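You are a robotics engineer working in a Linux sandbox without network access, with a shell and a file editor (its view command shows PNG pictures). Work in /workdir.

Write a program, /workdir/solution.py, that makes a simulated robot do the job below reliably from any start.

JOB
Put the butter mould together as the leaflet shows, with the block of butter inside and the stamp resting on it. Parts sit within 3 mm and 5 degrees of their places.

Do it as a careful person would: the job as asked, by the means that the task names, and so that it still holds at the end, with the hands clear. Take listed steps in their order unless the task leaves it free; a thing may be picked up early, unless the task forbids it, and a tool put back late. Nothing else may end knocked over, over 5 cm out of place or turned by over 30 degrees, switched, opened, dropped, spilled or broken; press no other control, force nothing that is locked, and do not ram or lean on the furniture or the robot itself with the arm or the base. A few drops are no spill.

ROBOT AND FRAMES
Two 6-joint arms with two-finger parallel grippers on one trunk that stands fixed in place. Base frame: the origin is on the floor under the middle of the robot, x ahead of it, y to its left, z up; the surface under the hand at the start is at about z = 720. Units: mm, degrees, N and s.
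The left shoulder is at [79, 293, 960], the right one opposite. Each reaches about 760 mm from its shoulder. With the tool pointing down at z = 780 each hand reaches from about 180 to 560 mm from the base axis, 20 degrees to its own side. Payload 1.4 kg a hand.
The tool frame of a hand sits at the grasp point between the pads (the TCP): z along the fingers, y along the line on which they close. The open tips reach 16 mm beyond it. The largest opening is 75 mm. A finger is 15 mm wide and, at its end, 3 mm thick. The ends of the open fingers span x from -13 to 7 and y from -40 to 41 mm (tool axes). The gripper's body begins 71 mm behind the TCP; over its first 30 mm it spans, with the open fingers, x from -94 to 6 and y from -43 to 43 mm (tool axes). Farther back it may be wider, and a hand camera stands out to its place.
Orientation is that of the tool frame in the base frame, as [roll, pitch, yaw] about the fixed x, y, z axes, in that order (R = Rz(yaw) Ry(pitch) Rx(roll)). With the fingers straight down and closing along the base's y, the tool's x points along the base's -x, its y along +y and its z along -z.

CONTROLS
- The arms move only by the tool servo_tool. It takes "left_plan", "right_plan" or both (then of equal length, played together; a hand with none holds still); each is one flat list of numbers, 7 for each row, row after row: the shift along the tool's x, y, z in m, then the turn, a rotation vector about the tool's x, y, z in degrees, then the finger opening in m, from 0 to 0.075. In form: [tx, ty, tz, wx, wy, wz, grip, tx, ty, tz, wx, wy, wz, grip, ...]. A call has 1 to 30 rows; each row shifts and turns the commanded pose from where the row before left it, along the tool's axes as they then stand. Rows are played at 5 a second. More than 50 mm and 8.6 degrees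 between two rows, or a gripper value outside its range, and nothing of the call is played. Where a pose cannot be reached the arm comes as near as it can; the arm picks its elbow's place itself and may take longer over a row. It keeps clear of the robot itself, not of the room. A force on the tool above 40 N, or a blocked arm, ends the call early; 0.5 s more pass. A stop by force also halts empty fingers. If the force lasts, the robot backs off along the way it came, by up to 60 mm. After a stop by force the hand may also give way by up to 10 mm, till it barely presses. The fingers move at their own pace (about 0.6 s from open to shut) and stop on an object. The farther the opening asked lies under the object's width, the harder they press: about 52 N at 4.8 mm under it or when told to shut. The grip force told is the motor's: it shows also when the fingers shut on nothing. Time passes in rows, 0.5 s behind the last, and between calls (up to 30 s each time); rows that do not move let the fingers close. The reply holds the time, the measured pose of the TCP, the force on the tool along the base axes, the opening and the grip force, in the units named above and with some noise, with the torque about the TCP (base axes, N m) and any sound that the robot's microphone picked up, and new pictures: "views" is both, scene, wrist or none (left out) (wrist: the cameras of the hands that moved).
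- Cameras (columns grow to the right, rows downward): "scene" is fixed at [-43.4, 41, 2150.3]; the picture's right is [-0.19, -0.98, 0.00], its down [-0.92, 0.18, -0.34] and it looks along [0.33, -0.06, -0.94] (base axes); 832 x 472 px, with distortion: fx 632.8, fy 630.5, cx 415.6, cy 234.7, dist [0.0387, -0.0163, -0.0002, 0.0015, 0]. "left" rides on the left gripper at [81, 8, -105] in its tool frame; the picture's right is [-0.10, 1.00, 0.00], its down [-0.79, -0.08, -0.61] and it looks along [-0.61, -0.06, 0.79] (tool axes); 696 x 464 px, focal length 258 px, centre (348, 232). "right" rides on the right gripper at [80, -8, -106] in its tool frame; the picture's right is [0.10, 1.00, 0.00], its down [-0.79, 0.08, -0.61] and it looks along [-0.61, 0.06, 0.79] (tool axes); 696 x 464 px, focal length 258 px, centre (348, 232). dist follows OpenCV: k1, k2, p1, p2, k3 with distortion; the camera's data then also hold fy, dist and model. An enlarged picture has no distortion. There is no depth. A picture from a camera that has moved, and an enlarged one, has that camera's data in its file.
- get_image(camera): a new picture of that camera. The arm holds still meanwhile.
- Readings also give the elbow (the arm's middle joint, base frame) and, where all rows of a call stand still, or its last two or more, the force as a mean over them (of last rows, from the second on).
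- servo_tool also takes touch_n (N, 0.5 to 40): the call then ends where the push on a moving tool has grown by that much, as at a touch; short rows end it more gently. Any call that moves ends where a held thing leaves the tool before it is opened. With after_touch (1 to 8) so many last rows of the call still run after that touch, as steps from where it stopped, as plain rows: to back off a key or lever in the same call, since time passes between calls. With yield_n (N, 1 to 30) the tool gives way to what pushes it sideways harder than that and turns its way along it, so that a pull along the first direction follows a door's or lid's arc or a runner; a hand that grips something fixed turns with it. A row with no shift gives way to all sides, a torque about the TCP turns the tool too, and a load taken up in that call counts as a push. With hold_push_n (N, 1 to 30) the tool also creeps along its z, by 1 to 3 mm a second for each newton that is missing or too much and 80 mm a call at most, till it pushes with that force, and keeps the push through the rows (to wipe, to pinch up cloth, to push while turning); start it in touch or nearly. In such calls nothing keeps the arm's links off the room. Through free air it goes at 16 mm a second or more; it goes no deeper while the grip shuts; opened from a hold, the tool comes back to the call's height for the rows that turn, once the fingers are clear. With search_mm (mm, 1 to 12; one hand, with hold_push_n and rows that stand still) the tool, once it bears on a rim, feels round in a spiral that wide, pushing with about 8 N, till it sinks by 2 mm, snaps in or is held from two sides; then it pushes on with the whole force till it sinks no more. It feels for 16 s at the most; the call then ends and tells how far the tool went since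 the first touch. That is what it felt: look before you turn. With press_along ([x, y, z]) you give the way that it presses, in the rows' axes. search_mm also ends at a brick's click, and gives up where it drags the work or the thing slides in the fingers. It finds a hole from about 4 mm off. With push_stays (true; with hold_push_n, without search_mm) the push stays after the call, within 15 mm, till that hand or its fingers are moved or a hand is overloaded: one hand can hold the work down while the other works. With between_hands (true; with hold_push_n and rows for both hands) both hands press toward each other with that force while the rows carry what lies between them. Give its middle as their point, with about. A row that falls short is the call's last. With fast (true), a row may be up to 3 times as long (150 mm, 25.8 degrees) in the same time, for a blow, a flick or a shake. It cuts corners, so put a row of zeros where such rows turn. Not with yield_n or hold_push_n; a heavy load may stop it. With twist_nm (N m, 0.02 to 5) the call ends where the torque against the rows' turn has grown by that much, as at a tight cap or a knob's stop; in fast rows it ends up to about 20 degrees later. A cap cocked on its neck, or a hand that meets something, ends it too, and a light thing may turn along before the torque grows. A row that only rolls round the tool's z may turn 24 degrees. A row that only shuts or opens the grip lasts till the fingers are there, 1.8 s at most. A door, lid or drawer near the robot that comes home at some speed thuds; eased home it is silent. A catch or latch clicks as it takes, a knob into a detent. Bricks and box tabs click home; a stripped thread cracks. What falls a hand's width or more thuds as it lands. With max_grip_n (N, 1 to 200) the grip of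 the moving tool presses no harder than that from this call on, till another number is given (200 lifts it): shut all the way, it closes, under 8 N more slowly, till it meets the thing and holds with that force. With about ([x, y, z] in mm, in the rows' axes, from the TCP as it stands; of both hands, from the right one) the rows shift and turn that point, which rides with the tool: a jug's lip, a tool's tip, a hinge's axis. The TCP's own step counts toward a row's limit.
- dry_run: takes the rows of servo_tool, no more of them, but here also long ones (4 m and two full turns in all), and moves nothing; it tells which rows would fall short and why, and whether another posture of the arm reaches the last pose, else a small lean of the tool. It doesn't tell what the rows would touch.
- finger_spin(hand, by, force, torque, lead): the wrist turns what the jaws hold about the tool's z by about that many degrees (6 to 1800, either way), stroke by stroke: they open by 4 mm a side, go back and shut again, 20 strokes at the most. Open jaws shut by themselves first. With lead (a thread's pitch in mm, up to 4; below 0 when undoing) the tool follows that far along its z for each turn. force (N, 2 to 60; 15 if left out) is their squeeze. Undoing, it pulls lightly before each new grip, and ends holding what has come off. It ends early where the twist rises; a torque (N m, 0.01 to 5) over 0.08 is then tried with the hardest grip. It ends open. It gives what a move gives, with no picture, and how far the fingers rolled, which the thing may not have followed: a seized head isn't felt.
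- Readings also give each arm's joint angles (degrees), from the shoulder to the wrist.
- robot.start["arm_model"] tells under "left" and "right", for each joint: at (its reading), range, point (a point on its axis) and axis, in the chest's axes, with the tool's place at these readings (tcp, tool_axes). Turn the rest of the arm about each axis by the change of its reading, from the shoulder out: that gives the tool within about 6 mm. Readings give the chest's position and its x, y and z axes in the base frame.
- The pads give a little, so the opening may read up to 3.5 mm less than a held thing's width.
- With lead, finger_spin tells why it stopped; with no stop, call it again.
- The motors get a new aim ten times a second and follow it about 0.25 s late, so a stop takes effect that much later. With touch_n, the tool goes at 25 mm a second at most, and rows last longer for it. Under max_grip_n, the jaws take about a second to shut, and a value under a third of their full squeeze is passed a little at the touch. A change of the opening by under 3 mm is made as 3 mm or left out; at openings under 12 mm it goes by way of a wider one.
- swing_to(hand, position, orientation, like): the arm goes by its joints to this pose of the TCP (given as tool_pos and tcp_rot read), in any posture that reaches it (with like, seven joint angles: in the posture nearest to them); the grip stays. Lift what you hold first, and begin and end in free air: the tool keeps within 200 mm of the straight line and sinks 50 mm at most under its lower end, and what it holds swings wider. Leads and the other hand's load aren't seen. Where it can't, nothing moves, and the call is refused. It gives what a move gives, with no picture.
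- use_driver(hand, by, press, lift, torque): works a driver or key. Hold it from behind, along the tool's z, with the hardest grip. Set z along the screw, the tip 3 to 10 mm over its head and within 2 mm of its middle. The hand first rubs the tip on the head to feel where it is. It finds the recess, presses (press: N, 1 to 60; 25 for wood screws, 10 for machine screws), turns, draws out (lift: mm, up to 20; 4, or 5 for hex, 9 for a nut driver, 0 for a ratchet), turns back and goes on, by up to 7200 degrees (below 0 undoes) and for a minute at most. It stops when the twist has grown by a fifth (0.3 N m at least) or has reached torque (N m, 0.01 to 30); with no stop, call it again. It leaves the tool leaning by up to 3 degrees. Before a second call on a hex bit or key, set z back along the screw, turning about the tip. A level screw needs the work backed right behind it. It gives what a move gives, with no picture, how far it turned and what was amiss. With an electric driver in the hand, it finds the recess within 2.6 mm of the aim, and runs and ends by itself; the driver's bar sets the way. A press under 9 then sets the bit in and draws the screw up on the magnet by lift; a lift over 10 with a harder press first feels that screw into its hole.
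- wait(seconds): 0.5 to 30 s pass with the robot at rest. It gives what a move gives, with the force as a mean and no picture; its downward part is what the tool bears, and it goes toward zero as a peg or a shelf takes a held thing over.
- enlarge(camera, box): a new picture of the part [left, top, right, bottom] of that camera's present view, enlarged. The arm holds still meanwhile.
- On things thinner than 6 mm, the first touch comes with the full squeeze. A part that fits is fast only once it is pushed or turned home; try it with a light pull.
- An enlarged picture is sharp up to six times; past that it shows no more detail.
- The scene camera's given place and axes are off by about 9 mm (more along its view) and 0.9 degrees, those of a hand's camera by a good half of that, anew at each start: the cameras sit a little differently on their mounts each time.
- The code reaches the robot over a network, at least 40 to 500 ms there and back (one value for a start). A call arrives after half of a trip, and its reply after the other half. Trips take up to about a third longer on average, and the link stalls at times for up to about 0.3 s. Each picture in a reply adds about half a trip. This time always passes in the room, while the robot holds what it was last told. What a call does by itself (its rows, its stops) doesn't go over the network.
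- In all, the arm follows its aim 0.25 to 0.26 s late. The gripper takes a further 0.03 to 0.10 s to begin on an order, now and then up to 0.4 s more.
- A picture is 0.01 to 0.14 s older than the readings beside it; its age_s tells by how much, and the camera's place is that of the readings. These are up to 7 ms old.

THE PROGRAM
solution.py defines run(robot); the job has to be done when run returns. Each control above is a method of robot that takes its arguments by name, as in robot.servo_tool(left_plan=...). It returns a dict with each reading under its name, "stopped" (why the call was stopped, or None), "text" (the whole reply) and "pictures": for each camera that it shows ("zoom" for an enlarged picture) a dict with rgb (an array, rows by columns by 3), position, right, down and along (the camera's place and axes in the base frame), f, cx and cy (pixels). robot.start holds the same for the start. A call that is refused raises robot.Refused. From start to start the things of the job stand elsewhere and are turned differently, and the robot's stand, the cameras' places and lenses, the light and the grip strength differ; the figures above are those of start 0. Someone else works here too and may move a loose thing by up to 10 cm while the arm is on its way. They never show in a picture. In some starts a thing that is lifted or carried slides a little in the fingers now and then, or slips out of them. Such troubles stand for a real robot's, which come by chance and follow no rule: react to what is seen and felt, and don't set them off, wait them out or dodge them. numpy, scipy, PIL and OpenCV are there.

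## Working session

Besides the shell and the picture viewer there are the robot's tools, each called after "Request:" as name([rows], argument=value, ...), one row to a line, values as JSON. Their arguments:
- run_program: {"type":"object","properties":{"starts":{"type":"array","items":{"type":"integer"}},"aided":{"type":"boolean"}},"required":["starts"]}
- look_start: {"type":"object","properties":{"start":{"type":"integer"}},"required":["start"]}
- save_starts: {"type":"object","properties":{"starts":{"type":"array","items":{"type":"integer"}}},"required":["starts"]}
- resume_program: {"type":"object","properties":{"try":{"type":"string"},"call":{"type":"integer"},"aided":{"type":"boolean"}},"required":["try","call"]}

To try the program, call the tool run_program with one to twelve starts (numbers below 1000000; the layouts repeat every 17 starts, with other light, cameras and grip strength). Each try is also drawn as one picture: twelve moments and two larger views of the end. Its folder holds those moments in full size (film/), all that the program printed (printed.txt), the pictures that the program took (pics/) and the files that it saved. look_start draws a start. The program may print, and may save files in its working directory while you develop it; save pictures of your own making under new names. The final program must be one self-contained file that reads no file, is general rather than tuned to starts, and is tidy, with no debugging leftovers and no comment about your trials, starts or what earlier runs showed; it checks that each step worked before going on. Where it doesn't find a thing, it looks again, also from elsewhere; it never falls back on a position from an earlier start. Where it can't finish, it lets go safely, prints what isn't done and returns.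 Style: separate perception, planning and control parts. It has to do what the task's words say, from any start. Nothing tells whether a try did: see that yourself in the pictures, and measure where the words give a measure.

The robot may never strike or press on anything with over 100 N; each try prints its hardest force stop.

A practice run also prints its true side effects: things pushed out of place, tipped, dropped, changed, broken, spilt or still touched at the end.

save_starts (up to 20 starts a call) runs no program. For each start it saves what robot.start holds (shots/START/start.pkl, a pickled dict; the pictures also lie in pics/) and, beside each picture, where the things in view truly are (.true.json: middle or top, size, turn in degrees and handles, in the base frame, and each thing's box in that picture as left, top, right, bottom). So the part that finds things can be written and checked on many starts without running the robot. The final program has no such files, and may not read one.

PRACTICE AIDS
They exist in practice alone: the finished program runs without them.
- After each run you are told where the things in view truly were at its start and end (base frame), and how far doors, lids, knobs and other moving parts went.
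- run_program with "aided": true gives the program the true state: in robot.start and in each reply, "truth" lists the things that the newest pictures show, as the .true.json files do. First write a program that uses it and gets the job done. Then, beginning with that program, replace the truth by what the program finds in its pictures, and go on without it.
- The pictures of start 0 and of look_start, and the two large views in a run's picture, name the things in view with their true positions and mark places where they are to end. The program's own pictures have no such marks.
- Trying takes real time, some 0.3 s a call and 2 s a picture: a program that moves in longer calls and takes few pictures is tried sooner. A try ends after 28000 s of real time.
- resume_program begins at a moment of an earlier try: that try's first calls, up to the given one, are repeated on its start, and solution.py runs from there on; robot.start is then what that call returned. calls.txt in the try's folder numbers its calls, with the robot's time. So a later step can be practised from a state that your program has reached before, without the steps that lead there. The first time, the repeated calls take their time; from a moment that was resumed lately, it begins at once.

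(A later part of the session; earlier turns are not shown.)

```bash
cd /workdir && cat src/40_world.py src/70_arm.py
```

```text
class JointLink(Link):
    """An arm. Its value is how far the true joint angles lie from the readings."""

    def __init__(self, linkage, reading):
        super().__init__(np.zeros(6))
        self.linkage, self.reading = linkage, reading

    def matrix(self):
        return self.linkage.forward(self.reading + self.value)

    def basis(self):
        return self.linkage.jacobian(self.reading + self.value)

    def moved(self, value, change):
        return value + change


class Hand(Body):
    """What is believed about one arm and its fingers."""

    def __init__(self, side, link):
        super().__init__(side, None, link)
        self.linkage, self.width = link.linkage, FULL_OPENING

    @property
    def joints(self):
        return self.link.reading + self.link.value

    def solids(self, with_camera=True):
        *links, _, tool = self.linkage.frames(self.joints)
        gripper = finger_boxes(self.width) + HAND_BODY + (HAND_CAMERA if with_camera else [])
        return [(frame, link[None]) for frame, link in zip(links, ARM_LINKS)] + [(tool, np.array(gripper))]


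# How freely a thing can shift (mm) and turn (degrees) where it is.
LYING = np.array([1, 1, 0.05, 0.02, 0.02, 0.6])
LEANING = np.array([1, 1, 1, 1.5, 1.5, 1])
RACKED = np.array([1.5, 0.6, 0.15, 0.8, 0.15, 0.4])
HELD = np.array([1, 0.3, 1, 0.4, 1, 0.4])


class Thing(Body):
    """A thing of the job. Its parent is the hand, rack or base that bears it; None for the table."""

    def __init__(self, kind, link):
        super().__init__(kind.name, kind.shape, link)
        self.kind, self.freedom, self.lost, self.seat = kind, LYING, True, None

    @property
    def root(self):
        return self.parent if isinstance(self.parent, Thing) else self

    @property
    def solid(self):
        return self.pose, self.shape.solid

    @property
    def corners(self):
        return apply(self.pose, self.shape.corners)

    @property
    def pivot(self):
        """The axes, in its own frame, to which its freedom refers."""
        if isinstance(self.parent, Hand):
            return inverse(self.link.value) @ shift(*PAD)
        return np.eye(4) if self.parent else pose(self.link.value[:3, :3].T)


def camera_pose(picture):
    left, _, right = np.linalg.svd(np.array([picture["right"], picture["down"], picture["along"]], float).T)
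    return pose(left @ right, picture["position"])


class World:
    """Where the things, the hands and the cameras are believed to be."""

    JOINT_ERROR = np.array([0.8, 1.2, 1.5, 2.2, 2.2, 2.2])
    GOOD_FIT, SURE_FIT = 0.5, 0.68
    FINEST_PIXEL = 0.28

    def __init__(self, robot, arms):
        self.robot, self.belief, self.rng = robot, Belief(), np.random.default_rng(0)
        pictures = robot.start["pictures"]
        chains = {"scene": [self.belief.add(Link(camera_pose(pictures["scene"])), (8, 8, 16, 1, 1, 1))]}
        self.hands, self.things, self.ground = {}, [], np.zeros((0, 3))
        for side, arm in arms.items():
            link = self.belief.add(JointLink(arm.linkage, arm.joints), self.JOINT_ERROR)
            mount = Link(inverse(link.matrix()) @ camera_pose(pictures[side]))
            self.hands[side], chains[side] = Hand(side, link), [link, self.belief.add(mount, (4, 4, 7, 0.4, 0.4, 0.4))]
        self.cameras = {name: View(name, pictures[name], chain) for name, chain in chains.items()}
        for kind in (LEAFLET, BASE, LONG_RACK, SHORT_RACK, HOOP, BUTTER, STAMP, SLAB):
            thing = self._add(kind)
            if kind in RACKS:
                board, spacing = RACKS[kind]
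                for sign in (1, -1):
                    self.put(self._add(board), thing, shift(0, sign * spacing, RACK_FLOOR), RACKED, 1.5)
        self.base = self.all(BASE)[0]

    # What is where

    def _add(self, kind):
        self.things.append(Thing(kind, self.belief.add(Link(np.eye(4)), np.zeros(6))))
        return self.things[-1]

    def all(self, kind):
        return [thing for thing in self.things if thing.kind is kind]

    def known(self):
        return [thing for thing in self.things if not thing.root.lost]

    def borne_by(self, body):
        return [thing for thing in self.things if thing.parent is body]

    def family(self, thing):
        """A thing with what it stands in, and whatever else stands in that."""
        return [thing.root] + self.borne_by(thing.root)

    def open_seats(self, kind):
        taken = [part.seat for part in self.all(kind)]
        return [index for index, seat in enumerate(kind.fit.seats) if not any(a is b for a in seat for b in taken)]

    def solids(self, without=()):
        return [thing.solid for thing in self.known() if thing not in without]

    def occluders(self, camera):
        return self.solids() + [solid for side, hand in self.hands.items() for solid in hand.solids(side != camera)]

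    def put(self, thing, parent, place, freedom, doubt=1.0):
        """Notes that a thing now lies at about `place` in its parent's frame."""
        thing.parent, thing.freedom, thing.lost, thing.seat = parent, np.asarray(freedom), False, None
        self.belief.reset(thing.link, place)
        self.loosen(thing, doubt)

    def put_in_seat(self, part, seat):
        self.put(part, self.base, seat, part.kind.fit.slack)
        part.seat = seat

    def lose(self, thing):
        thing.parent, thing.lost, thing.seat = None, True, None

    def loosen(self, thing, factor):
        self.belief.loosen(thing.link, factor * thing.freedom, thing.pivot)

    def jostle(self, thing, factor):
        """Allows for a thing having been pushed about, along with what is seated in it."""
        self.loosen(thing.root, factor)
        for member in self.borne_by(thing.root):
            if member.seat is None:
                self.loosen(member, 0.5)
            else:
                self.put_in_seat(member, member.seat)

    def follow_arm(self, arm, strained):
        """Takes an arm's new readings; the joints' errors change with its posture and its load."""
        hand = self.hands[arm.side]
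        travel = np.abs(arm.joints - hand.link.reading)
        if travel.max() > 0.15:
            share = 0.1 + 0.1 * strained + 0.004 * (travel + travel.max())
            self.belief.loosen(hand.link, self.JOINT_ERROR * np.minimum(share, 0.6))
        hand.link.reading, hand.width = arm.joints, arm.width

    def note_ground(self):
        """Remembers where things have stood: between those places the table is known to be."""
        corners = np.vstack([self.ground] + [thing.corners for thing in self.known() if thing.parent is None])
        self.ground = corners[corners[:, 2] < TABLE + 15]

    # Pictures

    def whole_view(self, camera):
        return View(camera, self.robot.get_image(camera=camera)["pictures"][camera], self.cameras[camera].chain)

    def close_view(self, camera, points, margin):
        """A new view, enlarged on some points with `margin` mm round them; None if they are out of sight."""
        whole = self.cameras[camera]
        seen = apply(inverse(whole.pose), points)
        pixels, pixel_size = whole.pixels(seen), max(np.median(seen[:, 2]), 50) / whole.focal[0]
        pad = 4 + margin / pixel_size
        low, high = np.maximum(pixels.min(axis=0) - pad, 0), np.minimum(pixels.max(axis=0) + pad, whole.size)
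        if (high - low).min() < 8 or seen[:, 2].max() < 50:
            return None
        size = np.maximum(high - low, whole.size * np.clip(self.FINEST_PIXEL / pixel_size, 1 / 6, 1))
        low = np.clip((low + high - size) / 2, 0, whole.size - size)
        reply = self.robot.enlarge(camera=camera, box=[int(edge) for edge in np.r_[low, low + size]])
        return View(camera, reply["pictures"]["zoom"], whole.chain)

    def calibrate(self, view):
        """Finds how a hand's camera sits on its mount, from the fingers that it sees."""
        hand, prior = self.hands[view.camera], self.belief.save()
        fingers = Body("fingers", FingerOutline(hand.width), hand.link)
        (share, _), = fit_edges(self.belief, view, [fingers], list, self.rng)
        if share < self.SURE_FIT:
            self.belief.restore(prior)
        self.belief.loosen(view.chain[1], (0.3, 0.3, 0.4, 0.1, 0.1, 0.1))
        return share >= self.SURE_FIT

    def _fit_once(self, view, things):
        supports, prior = {}, self.belief.save()
        while things:
            results = fit_edges(self.belief, view, things, lambda: self.occluders(view.camera), self.rng)
            supports.update({thing: share if count >= 15 else None for thing, (share, count) in zip(things, results)})
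            good = [thing for thing in things if supports[thing] is None or supports[thing] >= self.GOOD_FIT]
            if len(good) == len(things):
                break
            self.belief.restore(prior)
            things = good
        return supports

    def fit(self, view, things):
        """Fits things to a view. Gives each one's support, or None where too little of it is in sight.

        Things that fit badly get a second chance with more freedom.
        """
        self.belief.loosen(view.chain[-1], (0.05, 0.05, 0.05, 0.02, 0.02, 0.02))
        prior = self.belief.save()
        supports = self._fit_once(view, things)
        doubtful = [thing for thing in things if supports[thing] is not None and supports[thing] < self.SURE_FIT]
        if doubtful:
            first = self.belief.save()
            self.belief.restore(prior)
            for thing in doubtful:
                self.loosen(thing, 5)
            if view.camera in self.hands:
                self.belief.loosen(view.chain[0], 0.3 * self.JOINT_ERROR)
            second = self._fit_once(view, things)
            gains = {thing: (second[thing] or 0) - support for thing, support in supports.items() if support is not None}
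            if sum(gains.values()) > 0.15 and any((second[thing] or 0) > self.SURE_FIT for thing in doubtful):
                return second
            self.belief.restore(first)
        return supports

    def look(self, camera, things, focus=None):
        """Takes a close picture of some things and brings the belief up to date with it."""
        doubt = max(self.belief.spread(thing.chain, self.cameras[camera].chain)[:3].max() for thing in things)
        focus = np.vstack([thing.corners for thing in things]) if focus is None else focus
        view = self.close_view(camera, focus, 8 + 2 * doubt)
        if view is None:
            return dict.fromkeys(things)
        supports = self.fit(view, things)
        for thing in things:
            free = thing.seat is None and not isinstance(thing.parent, Hand)
            if thing.kind is SIDE_BOARD and free and (supports[thing] or 0) > self.GOOD_FIT:
                self._check_grooves(view, thing)
        return supports

    def _check_grooves(self, view, board):
        """Turns a side board's model round if the picture shows the grooves on its other face."""
        place, evidence = board.link.value, []
        for board.link.value in (place @ turn("z", 180), place):
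            evidence.append(edge_evidence(self.belief, view, board, self.occluders(view.camera)))
        if evidence[0] > evidence[1] + 8:
            self.put(board, board.parent, place @ turn("z", 180), board.freedom)

    # Searching

    def _candidates(self, thing, view):
        """The places that the colours of a view suggest for a lost thing; the best first."""
        maps, ranked, distinct = ColourMaps(view, self.solids(), self.occluders(view.camera)), [], []
        for rest in thing.kind.rests:
            members = [(thing.kind, rest)] + [(member.kind, member.link.value) for member in self.borne_by(thing)]
            ranked += [(score, place @ rest) for score, place in likely_places(maps, members, self.rng) if score > 0.45]
        for _, place in sorted(ranked, key=lambda pair: -pair[0]):
            outline = apply(place, thing.shape.corners)
            if all(np.linalg.norm(outline[:, None] - seen, axis=2).min(axis=1).max() > 20 for seen, _ in distinct):
                distinct.append((outline, place))
        return [place for _, place in distinct]

    def _is_borne_out(self, thing, supports):
        shares = [share for share in supports.values() if share is not None]
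        family = self.family(thing)
        room = clearance(placed_balls(thing.pose, thing.shape.balls), self.solids(family))
        return supports[thing] is not None and np.mean(shares) > self.SURE_FIT and room > -4

    def find(self, thing, view):
        """Looks for a lost thing in a view, and checks the find on a close picture."""
        family, prior = self.family(thing), self.belief.save()
        may_lean = thing.kind is BUTTER or thing.kind is LEAFLET
        for place in self._candidates(thing, view)[:4]:
            for freedom in (LEANING,) if may_lean else (LYING, LEANING) if thing.kind.fit else (LYING,):
                self.put(thing, None, place, freedom, 5)
                self.belief.loosen(thing.link, (80, 80, 0, 0, 0, 4), thing.pivot)
                self.belief.sighted(thing.chain, view.chain, 5 + np.ptp(thing.shape.corners) / 60)
                if (self._is_borne_out(thing, self._fit_once(view, family))
                        and self._is_borne_out(thing, self.look(view.camera, family))):
                    return True
                self.belief.restore(prior)
                self.lose(thing)
        return False
# ----------------------------------------------------------------------------
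# Control
# ----------------------------------------------------------------------------

class Arm:
    """Drives one arm by its joints, leading each by as much as its friction holds it back."""

    FRICTION = np.array([0.42, 1.7, 1.1, 0.9, 0.85, 0.75])
    LEAST_STEP = np.array([0.04, 0.12, 0.12, 0.12, 0.08, 0.15])

    def __init__(self, robot, side):
        self.robot, self.side, self.linkage = robot, side, Linkage(side)
        self.read(robot.start)
        self.aim, self.opening = self.joints.copy(), FULL_OPENING
        self.droop, self.doubt, self.direction = np.zeros(6), np.ones(6), np.zeros(6)

    def read(self, reply):
        """Takes the readings of a reply; the tool's pose sharpens the rounded joint angles."""
        joints = np.delete(reply[f"{self.side}_joint angles"], 2)
        rotation = Rotation.from_euler("xyz", reply[f"{self.side}_tcp_rot"], degrees=True).as_matrix()
        miss = to_twist(inverse(self.linkage.forward(joints)) @ pose(rotation, reply[f"{self.side}_tool_pos"]))
        weights = np.array([0.3, 0.3, 0.3, 1, 1, 1])
        system = np.vstack([self.linkage.jacobian(joints) * weights[:, None], np.eye(6)])
        self.joints = joints + np.linalg.lstsq(system, np.r_[miss * weights, np.zeros(6)], rcond=None)[0]
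        self.width, self.reply = reply[f"{self.side}_grip_width"], reply

    def _steps(self, start, end, speed):
        """Aims from `start` to `end`, a row apart."""
        count = 1
        while True:
            aims = np.linspace(start, end, count + 1)
            tools = self.linkage.forward(aims)
            longest = max(np.linalg.norm(np.diff(tools[:, :3, 3], axis=0), axis=1).max() / speed,
                          np.abs(end - start).max() / count / max(0.2 * speed, 1.0),
                          np.linalg.norm(to_twist(inverse(tools[0]) @ tools[1])[3:]) / 7.5)
            if longest <= 1:
                return list(aims[1:])
            count = max(count + 1, math.ceil(count * longest))

    def _play(self, aims, **options):
        """Sends the aims as rows; tells whether all of them were played."""
        for first in range(0, len(aims), 30):
            batch = aims[first:first + 30]
            tools = self.linkage.forward([self.aim] + batch)
            rows = [np.r_[to_twist(step) * (1e-3, 1e-3, 1e-3, 1, 1, 1), self.opening * 1e-3]
                    for step in inverse(tools[:-1]) @ tools[1:]]
            self.read(self.robot.servo_tool(**{f"{self.side}_plan": np.ravel(rows).tolist()}, **options))
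            self.aim = batch[-1]
            if self.reply["stopped"] or any("out of reach" in key for key in self.reply):
                self.aim, self.doubt, self.direction = self.joints - self.droop, np.ones(6), np.zeros(6)
                return False
        return True

    def follow(self, path, speed=30.0, free=True, **options):
        """Moves through joint targets at `speed` mm a row. A free move teaches the joints' droop."""
        aims, here, moved, direction = [self.aim], self.joints, np.zeros(6), self.direction
        for target in np.clip(path, self.linkage.LOW + 1, self.linkage.HIGH - 1.5):
            moving = np.abs(target - here) > self.LEAST_STEP
            moved = np.where(moving, np.where(moved * (target - here) > 0, moved, 0) + target - here, moved)
            turning, direction = moving & (np.sign(moved) != direction), np.where(moving, np.sign(moved), direction)
            lead = direction * self.FRICTION - self.droop
            if turning.any():
                aims += self._steps(aims[-1], np.where(turning, here + lead - 0.3 * direction, aims[-1]), 45)
            aims += self._steps(aims[-1], np.where(moving, target + lead, aims[-1]), speed)
            here = np.where(moving, target, here)
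        self.doubt += (0.02 * np.abs(here - self.joints).max()) ** 2 + 0.01
        self.direction, done = direction, self._play(aims[1:] + aims[-1:], **options)
        if done and free:
            gain = np.where(np.abs(moved) > 0.4, self.doubt / (self.doubt + 0.1), 0)
            self.droop = self.droop + gain * np.clip(self.joints - here, -2, 2)
            self.doubt *= 1 - gain
        return done

    def grip(self, opening, force=None):
        self.opening = opening
        options = {} if force is None else {"max_grip_n": force}
        return self._play([self.aim] * 3, **options)
```

```bash
cd /workdir && cat src/60_plan.py src/80_skills.py dev/harness.py dev/t_ins.py dev/t_plan.py dev/build.py dev/t_survey.py
```

```text
# ----------------------------------------------------------------------------
# Planning
# ----------------------------------------------------------------------------

Carry = collections.namedtuple("Carry", "cost side grasp target")
ROBOT_BODY = (np.eye(4), np.array([box((-250, 130), 330, (0, 1500)), box((-20, 120), (240, 360), (0, 1010)),
                                   box((-20, 120), (-360, -240), (0, 1010))]))


def other(side):
    return "left" if side == "right" else "right"


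def placed_balls(frames, balls):
    centres = apply(frames, balls[..., :3])
    return np.concatenate([centres, np.broadcast_to(balls[..., 3:], centres.shape[:-1] + (1,))], axis=-1)


def hand_balls(tools, openings):
    apart = np.multiply.outer(np.multiply.outer(openings, HAND_BALL_SIDES / 2), (0, 1, 0, 0))
    return placed_balls(tools, HAND_BALLS + apart)


def clearance(balls, solids, enough=60.0):
    """For each set of balls, the gap to the table or the nearest solid."""
    flat = balls.reshape(-1, 4)
    gaps = np.minimum(flat[:, 2] - flat[:, 3] - TABLE, enough)
    for frame, boxes in solids:
        local = apply(inverse(frame), flat[:, :3])
        beyond = np.maximum(boxes[:, 0].min(axis=0) - local, local - boxes[:, 1].max(axis=0)).max(axis=1)
        near = np.flatnonzero(beyond - flat[:, 3] < gaps)
        gaps[near] = np.minimum(gaps[near], box_distance(boxes, local[near]) - flat[near, 3])
    return gaps.reshape(balls.shape[:-1]).min(axis=-1, initial=enough)


def penalty(margin, least, ample):
    """Nothing for an ample margin, 4 for the least that will do, and no way below it."""
    return np.where(margin < least, np.inf, 4 * (np.maximum(ample - margin, 0) / (ample - least)) ** 2)


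def reach_cost(linkage, tools):
    return penalty(linkage.margin(linkage.inverse(tools)), 4, 24)


def release_opening(width):
    return np.minimum(width + 9, FULL_OPENING)


@functools.cache
def seat_costs(kind):
    """How cramped the hand is in the mould, for each grasp: one array for each pose of each seat."""
    earlier = [(seat[0], step.shape.solid) for step in STEPS[:STEPS.index(kind)] for seat in step.seats]
    costs = []
    for seat in kind.seats:
        others = [(another[0], kind.shape.solid) for another in kind.seats if another is not seat]
        mould = [(shift(z=TABLE) @ frame, boxes) for frame, boxes in [(np.eye(4), BASE.shape.solid)] + earlier + others]
        costs.append([penalty(clearance(hand_balls(shift(z=TABLE + kind.drop) @ place @ kind.grasps.held,
                                                   release_opening(kind.grasps.width)), mould), 0.5, 5) for place in seat])
    return costs


def entry_poses(kind, signs):
    """The poses, against its seat, through which a part goes in with the given corner first."""
    x, y, z, pitch, roll = np.array(kind.entry, float).T
    corner = np.multiply(signs, kind.corner)
    return (shift(corner[0] + signs[0] * x, corner[1] + signs[1] * y, z)
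            @ turn("y", signs[0] * pitch) @ turn("x", -signs[1] * roll) @ shift(*-corner))


class Planner:
    """Chooses grasps, places and routes. It works in true joint angles and moves nothing."""

    def __init__(self, world):
        self.world = world

    def solids(self, without=()):
        return [thing.solid for thing in self.world.things if thing not in without]

    def gaps(self, side, joints, opening=None):
        """The room round an arm and its load in some postures."""
        hand = self.world.hands[side]
        *links, _, tools = hand.linkage.frames(joints)
        loads = [thing for thing in self.world.things if thing.parent is hand]
        balls = [hand_balls(tools, hand.width if opening is None else opening)]
        balls += [placed_balls(tools @ load.link.value, fill_with_balls(load.shape.solid)) for load in loads]
        body = clearance(np.concatenate(balls, axis=-2), [ROBOT_BODY] + hand.solids()[:0])
        balls = np.concatenate(balls + [placed_balls(*pair) for pair in zip(links, LINK_BALLS)], axis=-2)
        partner = clearance(balls + (0, 0, 1000, 0), [(shift(z=1000) @ frame, boxes) for frame, boxes
                                                      in self.world.hands[other(side)].solids()], 100) - 25
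        return np.minimum(np.minimum(body, partner), clearance(balls, self.solids(loads)))

    def is_clear(self, side, path):
        """Whether a path keeps its distance; it may begin and end close to things."""
        linkage = self.world.hands[side].linkage
        joints = np.vstack([np.linspace(a, b, 2 + int(np.abs(b - a).max() / 2)) for a, b in zip(path, path[1:])])
        gaps, points = self.gaps(side, joints), linkage.forward(joints)[:, :3, 3]
        needed = [gaps[end] - 2 + 0.25 * np.linalg.norm(points - points[end], axis=1) for end in (0, -1)]
        return bool((gaps >= np.minimum(np.minimum(*needed), 25)).all())

    def within_reach(self, side, tools):
        """The joint angles for some tool poses, or the nearest that the arm can take."""
        linkage = self.world.hands[side].linkage
        return np.clip(linkage.inverse(tools, spare=2.0), linkage.LOW, linkage.HIGH)

    def route(self, side, goal):
        """Joint targets that lead to `goal` over everything, or None."""
        hand = self.world.hands[side]
        ends = hand.linkage.forward([hand.joints, goal])
        detours = [[]]
        for height in (840, 880, 920, 960, 1020):
            lifted = shift(z=np.maximum(height - ends[:, 2, 3], 0)) @ ends
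            detours.append(list(np.clip(hand.linkage.inverse(lifted, spare=8.0), hand.linkage.LOW, hand.linkage.HIGH)))
        for _ in range(40):
            first, last = detours[self.world.rng.integers(2, 6)]
            middle = (first + last) / 2 + self.world.rng.normal(size=6) * (10, 15, 20, 20, 20, 10)
            detours.append([first, np.clip(middle, hand.linkage.LOW + 3, hand.linkage.HIGH - 3), last])
        return next((vias + [goal] for vias in detours if self.is_clear(side, [hand.joints] + vias + [goal])), None)

    def take_costs(self, thing, side, place=None):
        """The cost of each grasp on a thing where it lies, or at `place`."""
        grasps, place = thing.kind.grasps, thing.pose if place is None else place
        tools = place @ grasps.taken
        costs = grasps.cost + reach_cost(self.world.hands[side].linkage, tools)
        open_ = np.flatnonzero(np.isfinite(costs))
        balls = hand_balls(tools[open_], np.minimum(grasps.width[open_] + thing.kind.play, FULL_OPENING))
        costs[open_] += penalty(clearance(balls, self.solids([thing]) + [(place, thing.shape.solid), ROBOT_BODY]), 1.0, 6)
        return costs

    def seat_options(self, kind, side, base, seats, take):
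        """The cost of carrying by each grasp to each pose of some seats; `base` may be an array of poses."""
        linkage, options = self.world.hands[side].linkage, []
        for seat in seats:
            for place, cramped in zip(kind.seats[seat], seat_costs(kind)[seat]):
                usable = np.flatnonzero(take + cramped < np.min(take + cramped) + 8)
                costs = (take + cramped)[usable] + np.maximum(*(
                    reach_cost(linkage, base[..., None, :, :] @ shift(z=height) @ place @ kind.grasps.held[usable])
                    for height in (kind.drop, kind.rim + 6)))
                options.append((place, usable, costs))
        return options

    def carry_to_mould(self, part, seats):
        """The best way to bring a part straight to one of some seats."""
        base, grasps, carries = self.world.all(BASE)[0], part.kind.grasps, [Carry(np.inf, None, None, None)]
        around = self.solids([part, base] + [thing for thing in self.world.things if thing.parent is base])
        for side in self.world.hands:
            for place, usable, costs in self.seat_options(part.kind, side, base.pose, seats, self.take_costs(part, side)):
                tools = base.pose @ shift(z=part.kind.drop) @ place @ grasps.held[usable]
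                costs = costs + penalty(clearance(hand_balls(tools, grasps.width[usable]), around), 8, 25)
                carries += [Carry(cost, side, grasp, place) for cost, grasp in zip(costs, usable)]
        return min(carries, key=lambda carry: carry.cost)

    def entries(self, part, side, seat):
        """The ways into a seat for a held part, as poses in the base's frame; the best first."""
        base, hand, ranked = self.world.all(BASE)[0], self.world.hands[side], []
        grip = inverse(part.link.value)
        for signs in itertools.product((1, -1), repeat=2):
            poses = seat @ entry_poses(part.kind, signs)
            tools = base.pose @ poses[:-1] @ grip
            room = clearance(hand_balls(tools, hand.width), self.solids([part])).min()
            lever = np.linalg.norm(np.multiply(signs, part.kind.corner) - grip[:2, 3])
            margin = hand.linkage.margin(hand.linkage.inverse(tools)).min()
            ranked.append((penalty(max(margin, 0), 0, 20) + 10 * (margin < 0) + penalty(max(room, -4), -4, 4) + lever / 60, poses))
        return [poses for _, poses in sorted(ranked, key=lambda pair: pair[0])]

    def viewpoints(self, side, points, distance, elevation, avoid=()):
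        """Postures from which a hand's camera sees some points well; the best first."""
        hand, target = self.world.hands[side], points.mean(axis=0)
        azimuth, rise, away, roll = np.array(list(itertools.product(
            range(0, 360, 15), (25, 40, 55, 70, 85), (1, 1.3, 1.7), range(0, 360, 30)))).T
        cameras = (shift(*target) @ turn("z", azimuth) @ turn("y", 90 + rise) @ shift(z=-distance * away)
                   @ turn("z", roll) @ turn("x", -20))
        tools = cameras @ inverse(self.world.mount(side))
        joints = hand.linkage.inverse(tools)
        costs = (penalty(hand.linkage.margin(joints), 8, 30) + ((rise - elevation) / 20) ** 2 + 3 * (away - 1)
                 + np.abs(joints - hand.joints).max(axis=1) / 100)
        best = np.argsort(costs)[:min(150, np.isfinite(costs).sum())]
        gaps = np.minimum(self.gaps(side, joints[best]), clearance(hand_balls(tools[best], hand.width), avoid, 200) - 60)
        costs[best] += penalty(gaps, 35, 60)
        blockers = list(avoid) or self.world.hands[other(side)].solids()
        for index in best[np.isfinite(costs[best])]:
            costs[index] += 10 * hidden(points, cameras[index, :3, 3], blockers).mean()
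        return [joints[index] for index in sorted(best, key=costs.__getitem__) if np.isfinite(costs[index])]

class Mishap(Exception):
    """A step did not go as planned."""


class Skills:
    """What the hands can do, each with its check."""

    def __init__(self, robot):
        self.arms = {side: Arm(robot, side) for side in ("left", "right")}
        self.world = World(robot, self.arms)
        self.planner = Planner(self.world)

    # Moving

    def follow(self, side, path, speed=30.0, free=True):
        arm = self.arms[side]
        done = arm.follow(np.array(path) - self.world.hands[side].link.value, speed, free)
        self.world.follow_arm(arm)
        if not done:
            raise Mishap(f"the {side} arm was stopped: {arm.reply['stopped'] or 'out of reach'}")

    def travel(self, side, goal):
        path = self.planner.route(side, goal)
        if path is None:
            raise Mishap(f"the {side} arm has no free way")
        self.follow(side, path)

    def glide(self, side, tools, speed=8.0, free=False):
        """Moves the tool on straight lines through some poses."""
        tools, dense = [self.world.hands[side].pose] + list(tools), []
        for start, end in zip(tools, tools[1:]):
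            count = 1 + int(np.linalg.norm(end[:3, 3] - start[:3, 3]) / 25)
            dense += [between(start, end, (step + 1) / count) for step in range(count)]
        self.follow(side, self.planner.within_reach(side, np.array(dense)), speed, free)

    def settle(self, side, tool, point, tolerance):
        """Comes down to a pose from just above, again until a point on the tool is within tolerance."""
        hand = self.world.hands[side]
        above, target = self.planner.within_reach(side, shift(z=(7, 0)) @ tool)
        for _ in range(5):
            self.follow(side, [above, target], 5)
            miss = apply(hand.pose, point) - apply(hand.linkage.forward(target), point)
            if np.linalg.norm(miss * (1, 1, 0.6)) < tolerance:
                return

    def grip(self, side, opening, force=None):
        self.arms[side].grip(opening, force)
        self.world.follow_arm(self.arms[side])

    def watch(self, side, points, distance, elevation, avoid=()):
        """Brings a hand's camera to where it sees some points."""
        for goal in self.planner.viewpoints(side, points, distance, elevation, avoid)[:8]:
            path = self.planner.route(side, goal)
            if path:
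                return self.follow(side, path)
        raise Mishap(f"the {side} hand finds no place to look from")

    # Handling

    def family(self, thing):
        """A thing with what it stands in, and whatever else stands in that."""
        root = thing.parent if isinstance(thing.parent, Thing) else thing
        return [root] + [member for member in self.world.things if member.parent is root]

    def see(self, camera, thing):
        support = self.world.look(camera, self.family(thing))[thing]
        if support is None or support < self.world.GOOD_FIT:
            raise Mishap(f"the {thing.name} is not where it was")

    def take(self, thing, side, grasp):
        """Closes a hand on a thing."""
        kind, hand = thing.kind, self.world.hands[side]
        taken, width = kind.grasps.taken[grasp], kind.grasps.width[grasp]
        self.grip(side, min(width + kind.play, FULL_OPENING), 200)
        self.travel(side, self.planner.within_reach(side, shift(z=25) @ thing.pose @ taken @ shift(z=-45)))
        self.see(side, thing)
        self.glide(side, [shift(z=12) @ thing.pose @ taken @ shift(z=-24)], 12, free=True)
        self.see(side, thing)
        self.settle(side, shift(z=12) @ thing.pose @ taken @ shift(z=-16), PAD, 2.0)
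        self.glide(side, [thing.pose @ taken], 6)
        self.see(side, thing)
        self.grip(side, 0, kind.force)
        if abs(hand.width - width + 1) > 4:
            raise Mishap(f"the fingers did not close on the {thing.name}")
        found = to_twist(inverse(taken) @ inverse(thing.pose) @ hand.pose)
        grip = kind.grasps.held[grasp] @ from_twist(found * (1, 0, 1, 0, 1, 0))
        self.world.put(thing, hand, inverse(grip), (1.5, 1.5, 1.5, 1.5, 1.5, 1.5))

    def lift(self, thing, side):
        hand = self.world.hands[side]
        self.glide(side, [shift(z=26) @ hand.pose], 6)
        self.see(side, thing)

    def insert(self, part, side, seat):
        """Puts a held part into its seat."""
        world, base, hand = self.world, self.world.all(BASE)[0], self.world.hands[side]
        members = self.family(base) + [part]

        def tool(place):
            return base.pose @ place @ inverse(part.link.value)

        def look():
            focus = np.vstack([part.corners, apply(base.pose @ seat, part.shape.corners)])
            world.look(side, members, focus)
            world.look(other(side), members, np.vstack([focus, base.corners]))

        poses = self.planner.entries(part, side, seat)[0]
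        hover = self.planner.within_reach(side, tool(shift(z=22) @ poses[0]))
        self.watch(other(side), apply(base.pose @ seat, part.shape.corners), 300, 35, hand.solids(hover))
        self.travel(side, hover)
        look()
        lowest = part.shape.corners[apply(poses[0], part.shape.corners)[:, 2].argmin()]
        for height in (8, 0, 0, 0):
            self.settle(side, tool(shift(z=height) @ poses[0]), apply(part.link.value, lowest), 1.0)
            look()
            miss = apply(inverse(base.pose) @ part.pose, lowest) - apply(poses[0], lowest)
            if height == 0 and np.linalg.norm(miss * (1, 1, 0.5)) < 1.5:
                break
        for place in poses[1:]:
            self.glide(side, [tool(place)], 4)
            world.belief.loosen(base.link, (1, 1, 0, 0, 0, 0.5))
            world.belief.loosen(part.link, (0.3, 0.1, 0.3, 0.2, 0.5, 0.2))
            look()
            self.report(part, seat, place)
        self.grip(side, float(release_opening(hand.width + 2)))
        world.put(part, base, shift(z=-part.kind.drop) @ inverse(base.pose) @ part.pose, (1.5, 1.5, 2, 2, 2, 1))
        self.glide(side, [shift(z=20) @ hand.pose @ shift(z=-25)], 8)
        look()
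        self.report(part, seat, seat)

import pickle,time,os
np.set_printoptions(precision=2,suppress=True,linewidth=200)
COUNT=[0]
def overlay(world,camera,view,bodies,sup):
    im=np.clip(view.image,0,255).astype(np.uint8)[...,::-1].copy()
    S=EdgeSamples(world.belief,view,bodies,world.solids(camera))
    for u in S.pixel: cv2.circle(im,tuple(np.int32(u*16)),12,(255,255,0),-1,cv2.LINE_AA,4)
    cv2.putText(im,f"{COUNT[0]} {camera} "+' '.join('%s=%s'%(b.name[:4],'-' if v is None else '%.2f'%v) for b,v in sup.items()),(4,14),0,0.45,(255,255,255),1)
    cv2.imwrite('ov_%03d.jpg'%COUNT[0],im,[cv2.IMWRITE_JPEG_QUALITY,85])
_fit=World.fit
def fit(self,camera,view,bodies):
    before={s:h.link.value.copy() for s,h in self.hands.items()}
    sup=_fit(self,camera,view,bodies); COUNT[0]+=1; overlay(self,camera,view,bodies,sup)
    print('  look',COUNT[0],camera,' '.join('%s=%s'%(b.name[:4],'-' if v is None else '%.2f'%v) for b,v in sup.items()),(self.hands[camera].link.value if camera in self.hands else ''))
    return sup
World.fit=fit
def report(self,part,seat,place):
    base=self.world.all(BASE)[0]; rel=inverse(seat)@inverse(base.pose)@part.pose
    print('REL',to_twist(rel),'wanted',to_twist(inverse(seat)@place),'sd',self.world.belief.spread(part.chain,base.chain),'base',base.pose[:2,3],'%.1f'%heading(base.pose))
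Skills.report=report
def seed(world,truth,noise=1.0):
    T=lambda t,z,dy=0:shift(t['centre'][0],t['centre'][1],z)@turn('z',t['yaw']+dy)
    by=collections.defaultdict(list)
    for t in truth: by[t['name']].append(t)
    flat=(4,4,0.3,0.15,0.15,2)
    for name,kind in (('butter mould base',BASE),('mould hoop',HOOP),('butter stamp',STAMP),('butter slab',SLAB)):
        for t in by[name][:1]: world.add(kind,T(t,720),flat)
    for t in by['block of cold butter'][:1]:
        world.add(BUTTER,T(t,t['centre'][2]-23),(4,4,2,1+t['tilt']/2,1+t['tilt']/2,2))
    for name,rk,kind,dy,gap in (('grooved side board',LONG_RACK,SIDE_BOARD,0,40),('dark end board',SHORT_RACK,END_BOARD,90,30)):
        B=by[name]; c=np.mean([t['centre'] for t in B],0)
        rack=world.add(rk,T(dict(centre=c,yaw=B[0]['yaw']),720,dy),flat)
        for s in (1,-1): world.add(kind,shift(0,s*gap,RACK_FLOOR),(2,0.6,0.2,0.8,0.2,0.4),rack)
def truth_of(start):
    s=pickle.load(open('/workdir/dev/truth.pkl','rb')); return s[start%17]
def layout_of(robot):
    tr=robot.start['truth']; b=[t for t in tr if t['name']=='butter mould base'][0]
    return int(np.argmin([np.linalg.norm(np.subtract([t for t in l if t['name']=='butter mould base'][0]['centre'],b['centre']))+abs([t for t in l if t['name']=='butter mould base'][0]['yaw']-b['yaw']) for l in LAYOUTS]))
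def run(robot):
    k=Skills(robot); w=k.world; seed(w,LAYOUTS[layout_of(robot)])
    for s in w.hands: print(w.calibrate(s,w.cameras[s]))
    base=w.all(BASE)[0]
    try:
        for kind in STEPS:
            seats=list(range(len(kind.seats))); parts=w.all(kind)
            while parts:
                C=[k.planner.carry_to_mould(p,seats) for p in parts]; i=int(np.argmin([c.cost for c in C])); c=C[i]; part=parts.pop(i)
                print('=====',kind.name,c.cost,c.side,to_twist(kind.grasps.taken[c.grasp]@DOWN))
                seats=[s for s in seats if not any(p is c.target for p in kind.seats[s])]
                k.watch(other(c.side),base.corners,380,35)
                k.take(part,c.side,c.grasp); k.lift(part,c.side); print('in hand',to_twist(kind.grasps.held[c.grasp]@part.link.value),w.hands[c.side].width)
                k.insert(part,c.side,c.target)
    except Mishap as e: print('MISHAP',e)
import sys,pickle,time; sys.path.insert(0,'/workdir')
from solution import *
for s in range(17):
    st=pickle.load(open(f'/workdir/shots/{s}/start.pkl','rb'))
    class R: start=st
    k=Skills(R); seed(k.world,LAYOUTS[s]); t=time.time(); o=[]
    for kind in STEPS:
        for part in k.world.all(kind):
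            c=k.planner.carry_to_mould(part,range(len(kind.seats)))
            tk=[k.planner.take_costs(part,h).min() for h in ('left','right')]
            o.append('%s %4.1f%s(%4.1f,%4.1f)'%(kind.name[:2],c.cost,(c.side or '-')[0],*tk))
    print('%2d'%s,' '.join(o),'%.1fs'%(time.time()-t))
"""python3 dev/build.py [test.py] -> solution.py"""
import glob,sys
parts=[open(f).read().strip('\n') for f in sorted(glob.glob('/workdir/src/*.py'))]+[open(f).read().strip('\n') for f in sys.argv[1:]]
open('/workdir/solution.py','w').write('\n\n\n'.join(parts)+'\n')
import pickle
POST=np.array([-30,5,97,72,62,-24.0])
def run(robot):
    k=Skills(robot); out={'start':robot.start}
    for s in k.arms:
        k.follow(s,[POST],40); print(s,k.arms[s].joints.round(1),k.arms[s].reply[s+'_tool_pos'])
    for c in ('left','right','scene'):
        out[c]=robot.get_image(camera=c)
    pickle.dump({a:dict(b) for a,b in out.items()},open('survey.pkl','wb'))
```

View /workdir/start0/pics/000_scene.png

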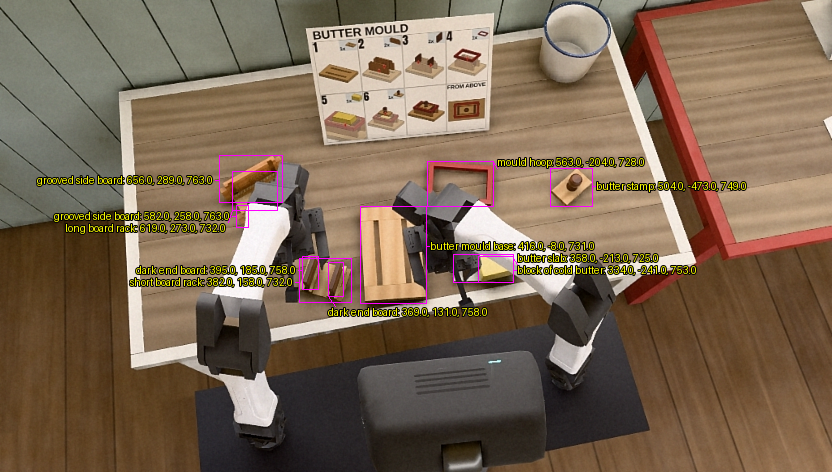

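View /workdir/dev/lay.png

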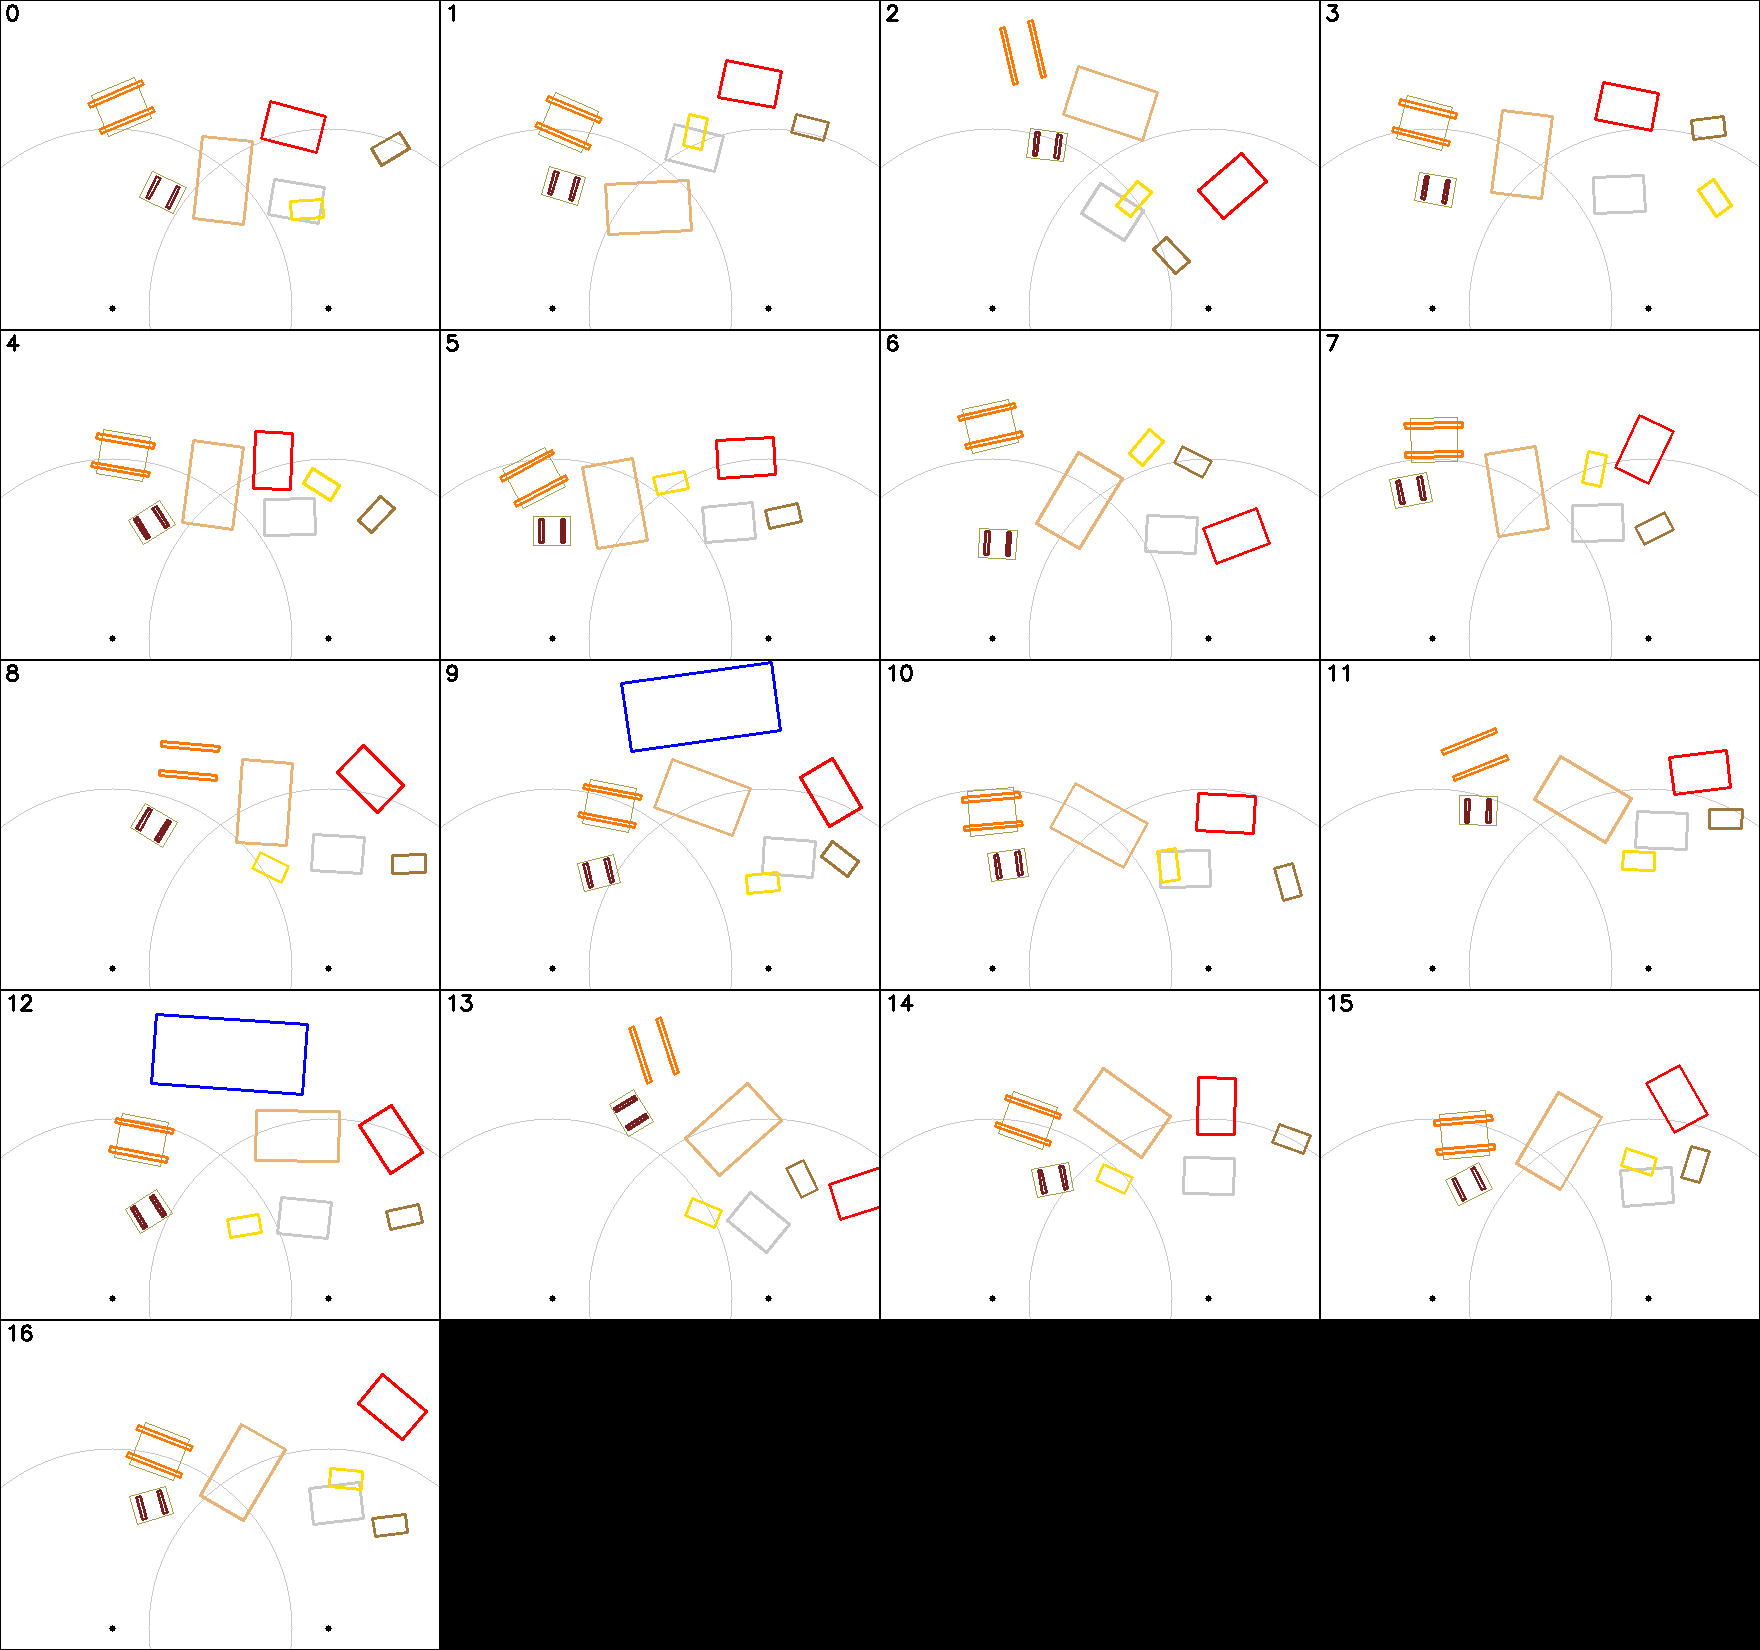

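```bash
cd /workdir && ls runs | head -80; ls runs/011*; head -c 1500 dev/layouts.py; echo; cat dev/mont.py
```

```text
002_start1
003_start6
004_start5
005_start5
006_start5
007_start5
008_start12
009_start12
009_start27
009_start5
010_start27
011_start5
012_start17
012_start18
012_start19
012_start20
012_start21
012_start22
012_start23
012_start24
012_start25
012_start26
012_start27
012_start28
013_start29
013_start30
013_start31
013_start32
013_start33
calls.txt
film
film.png
ov_001.jpg
ov_002.jpg
ov_003.jpg
ov_004.jpg
ov_005.jpg
ov_006.jpg
ov_007.jpg
ov_008.jpg
ov_009.jpg
ov_010.jpg
ov_011.jpg
ov_012.jpg
ov_013.jpg
ov_014.jpg
ov_015.jpg
ov_016.jpg
ov_017.jpg
ov_018.jpg
ov_019.jpg
ov_020.jpg
ov_021.jpg
ov_022.jpg
ov_023.jpg
ov_024.jpg
ov_025.jpg
ov_026.jpg
ov_027.jpg
ov_028.jpg
ov_029.jpg
ov_030.jpg
ov_031.jpg
ov_032.jpg
ov_033.jpg
ov_034.jpg
ov_035.jpg
ov_036.jpg
ov_037.jpg
ov_038.jpg
ov_039.jpg
ov_040.jpg
ov_041.jpg
ov_042.jpg
ov_043.jpg
ov_044.jpg
ov_045.jpg
ov_046.jpg
ov_047.jpg
ov_048.jpg
ov_049.jpg
ov_050.jpg
ov_051.jpg
ov_052.jpg
ov_053.jpg
ov_054.jpg
ov_055.jpg
ov_056.jpg
ov_057.jpg
ov_058.jpg
ov_059.jpg
ov_060.jpg
ov_061.jpg
ov_062.jpg
ov_063.jpg
ov_064.jpg
ov_065.jpg
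ov_066.jpg
ov_067.jpg
ov_068.jpg
ov_069.jpg
ov_070.jpg
ov_071.jpg
ov_072.jpg
ov_073.jpg
ov_074.jpg
ov_075.jpg
ov_076.jpg
ov_077.jpg
ov_078.jpg
ov_079.jpg
ov_080.jpg
ov_081.jpg
ov_082.jpg
ov_083.jpg
ov_084.jpg
ov_085.jpg
ov_086.jpg
ov_087.jpg
ov_088.jpg
ov_089.jpg
ov_090.jpg
ov_091.jpg
ov_092.jpg
ov_093.jpg
ov_094.jpg
ov_095.jpg
ov_096.jpg
ov_097.jpg
ov_098.jpg
ov_099.jpg
ov_100.jpg
ov_101.jpg
ov_102.jpg
ov_103.jpg
ov_104.jpg
ov_105.jpg
ov_106.jpg
ov_107.jpg
ov_108.jpg
ov_109.jpg
ov_110.jpg
ov_111.jpg
ov_112.jpg
ov_113.jpg
ov_114.jpg
ov_115.jpg
ov_116.jpg
ov_117.jpg
ov_118.jpg
ov_119.jpg
ov_120.jpg
pics
printed.txt
solution.py
LAYOUTS=[[{'name': 'block of cold butter', 'centre': [334.0, -241.0, 753.0], 'yaw': 93.0, 'tilt': 0}, {'name': 'butter mould base', 'centre': [416.0, -8.0, 731.0], 'yaw': -6.0, 'tilt': 0}, {'name': 'butter slab', 'centre': [358.0, -213.0, 725.0], 'yaw': -100.0, 'tilt': 0}, {'name': 'butter stamp', 'centre': [504.0, -473.0, 749.0], 'yaw': 121.0, 'tilt': 0}, {'name': 'dark end board', 'centre': [369.0, 131.0, 758.0], 'yaw': -116.0, 'tilt': 0}, {'name': 'dark end board', 'centre': [395.0, 185.0, 758.0], 'yaw': -116.0, 'tilt': 0}, {'name': 'grooved side board', 'centre': [582.0, 258.0, 763.0], 'yaw': -67.0, 'tilt': 0}, {'name': 'grooved side board', 'centre': [656.0, 289.0, 763.0], 'yaw': -67.0, 'tilt': 0}, {'name': 'long board rack', 'centre': [619.0, 273.0, 732.0], 'yaw': -67.0, 'tilt': 0}, {'name': 'mould hoop', 'centre': [563.0, -204.0, 728.0], 'yaw': -105.0, 'tilt': 0}, {'name': 'short board rack', 'centre': [382.0, 158.0, 732.0], 'yaw': -26.0, 'tilt': 0}], [{'name': 'block of cold butter', 'centre': [550.0, -99.0, 753.0], 'yaw': 169.0, 'tilt': 0}, {'name': 'butter mould base', 'centre': [340.0, 32.0, 731.0], 'yaw': -87.0, 'tilt': 0}, {'name': 'butter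 slab', 'centre': [505.0, -96.0, 725.0], 'yaw': -104.0, 'tilt': 0}, {'name': 'butter stamp', 'centre': [563.0, -417.0, 749.0], 'yaw': -105.0, 'tilt': 0}, {'name': 'dark end board', 'centre': [392.0, 238.0, 758.0], 'yaw': -106.0, 'tilt': 0}, {'name': 'dark end board', 'centre': [409.0, 296.0, 758.0], 'yaw': -106.0, 'tilt': 0}, {'
import cv2, numpy as np, sys
def mont(files,out,cols=2,scale=1.0):
    ims=[cv2.imread(f) if isinstance(f,str) else f for f in files]
    ims=[cv2.resize(i,None,fx=scale,fy=scale,interpolation=cv2.INTER_AREA if scale<1 else cv2.INTER_CUBIC) for i in ims]
    h=max(i.shape[0] for i in ims); w=max(i.shape[1] for i in ims)
    rows=(len(ims)+cols-1)//cols
    M=np.zeros((rows*h,cols*w,3),np.uint8)
    for k,i in enumerate(ims):
        M[(k//cols)*h:(k//cols)*h+i.shape[0],(k%cols)*w:(k%cols)*w+i.shape[1]]=i
    cv2.imwrite(out,M)
if __name__=='__main__':
    mont(sys.argv[4:],sys.argv[1],int(sys.argv[2]),float(sys.argv[3]))
```

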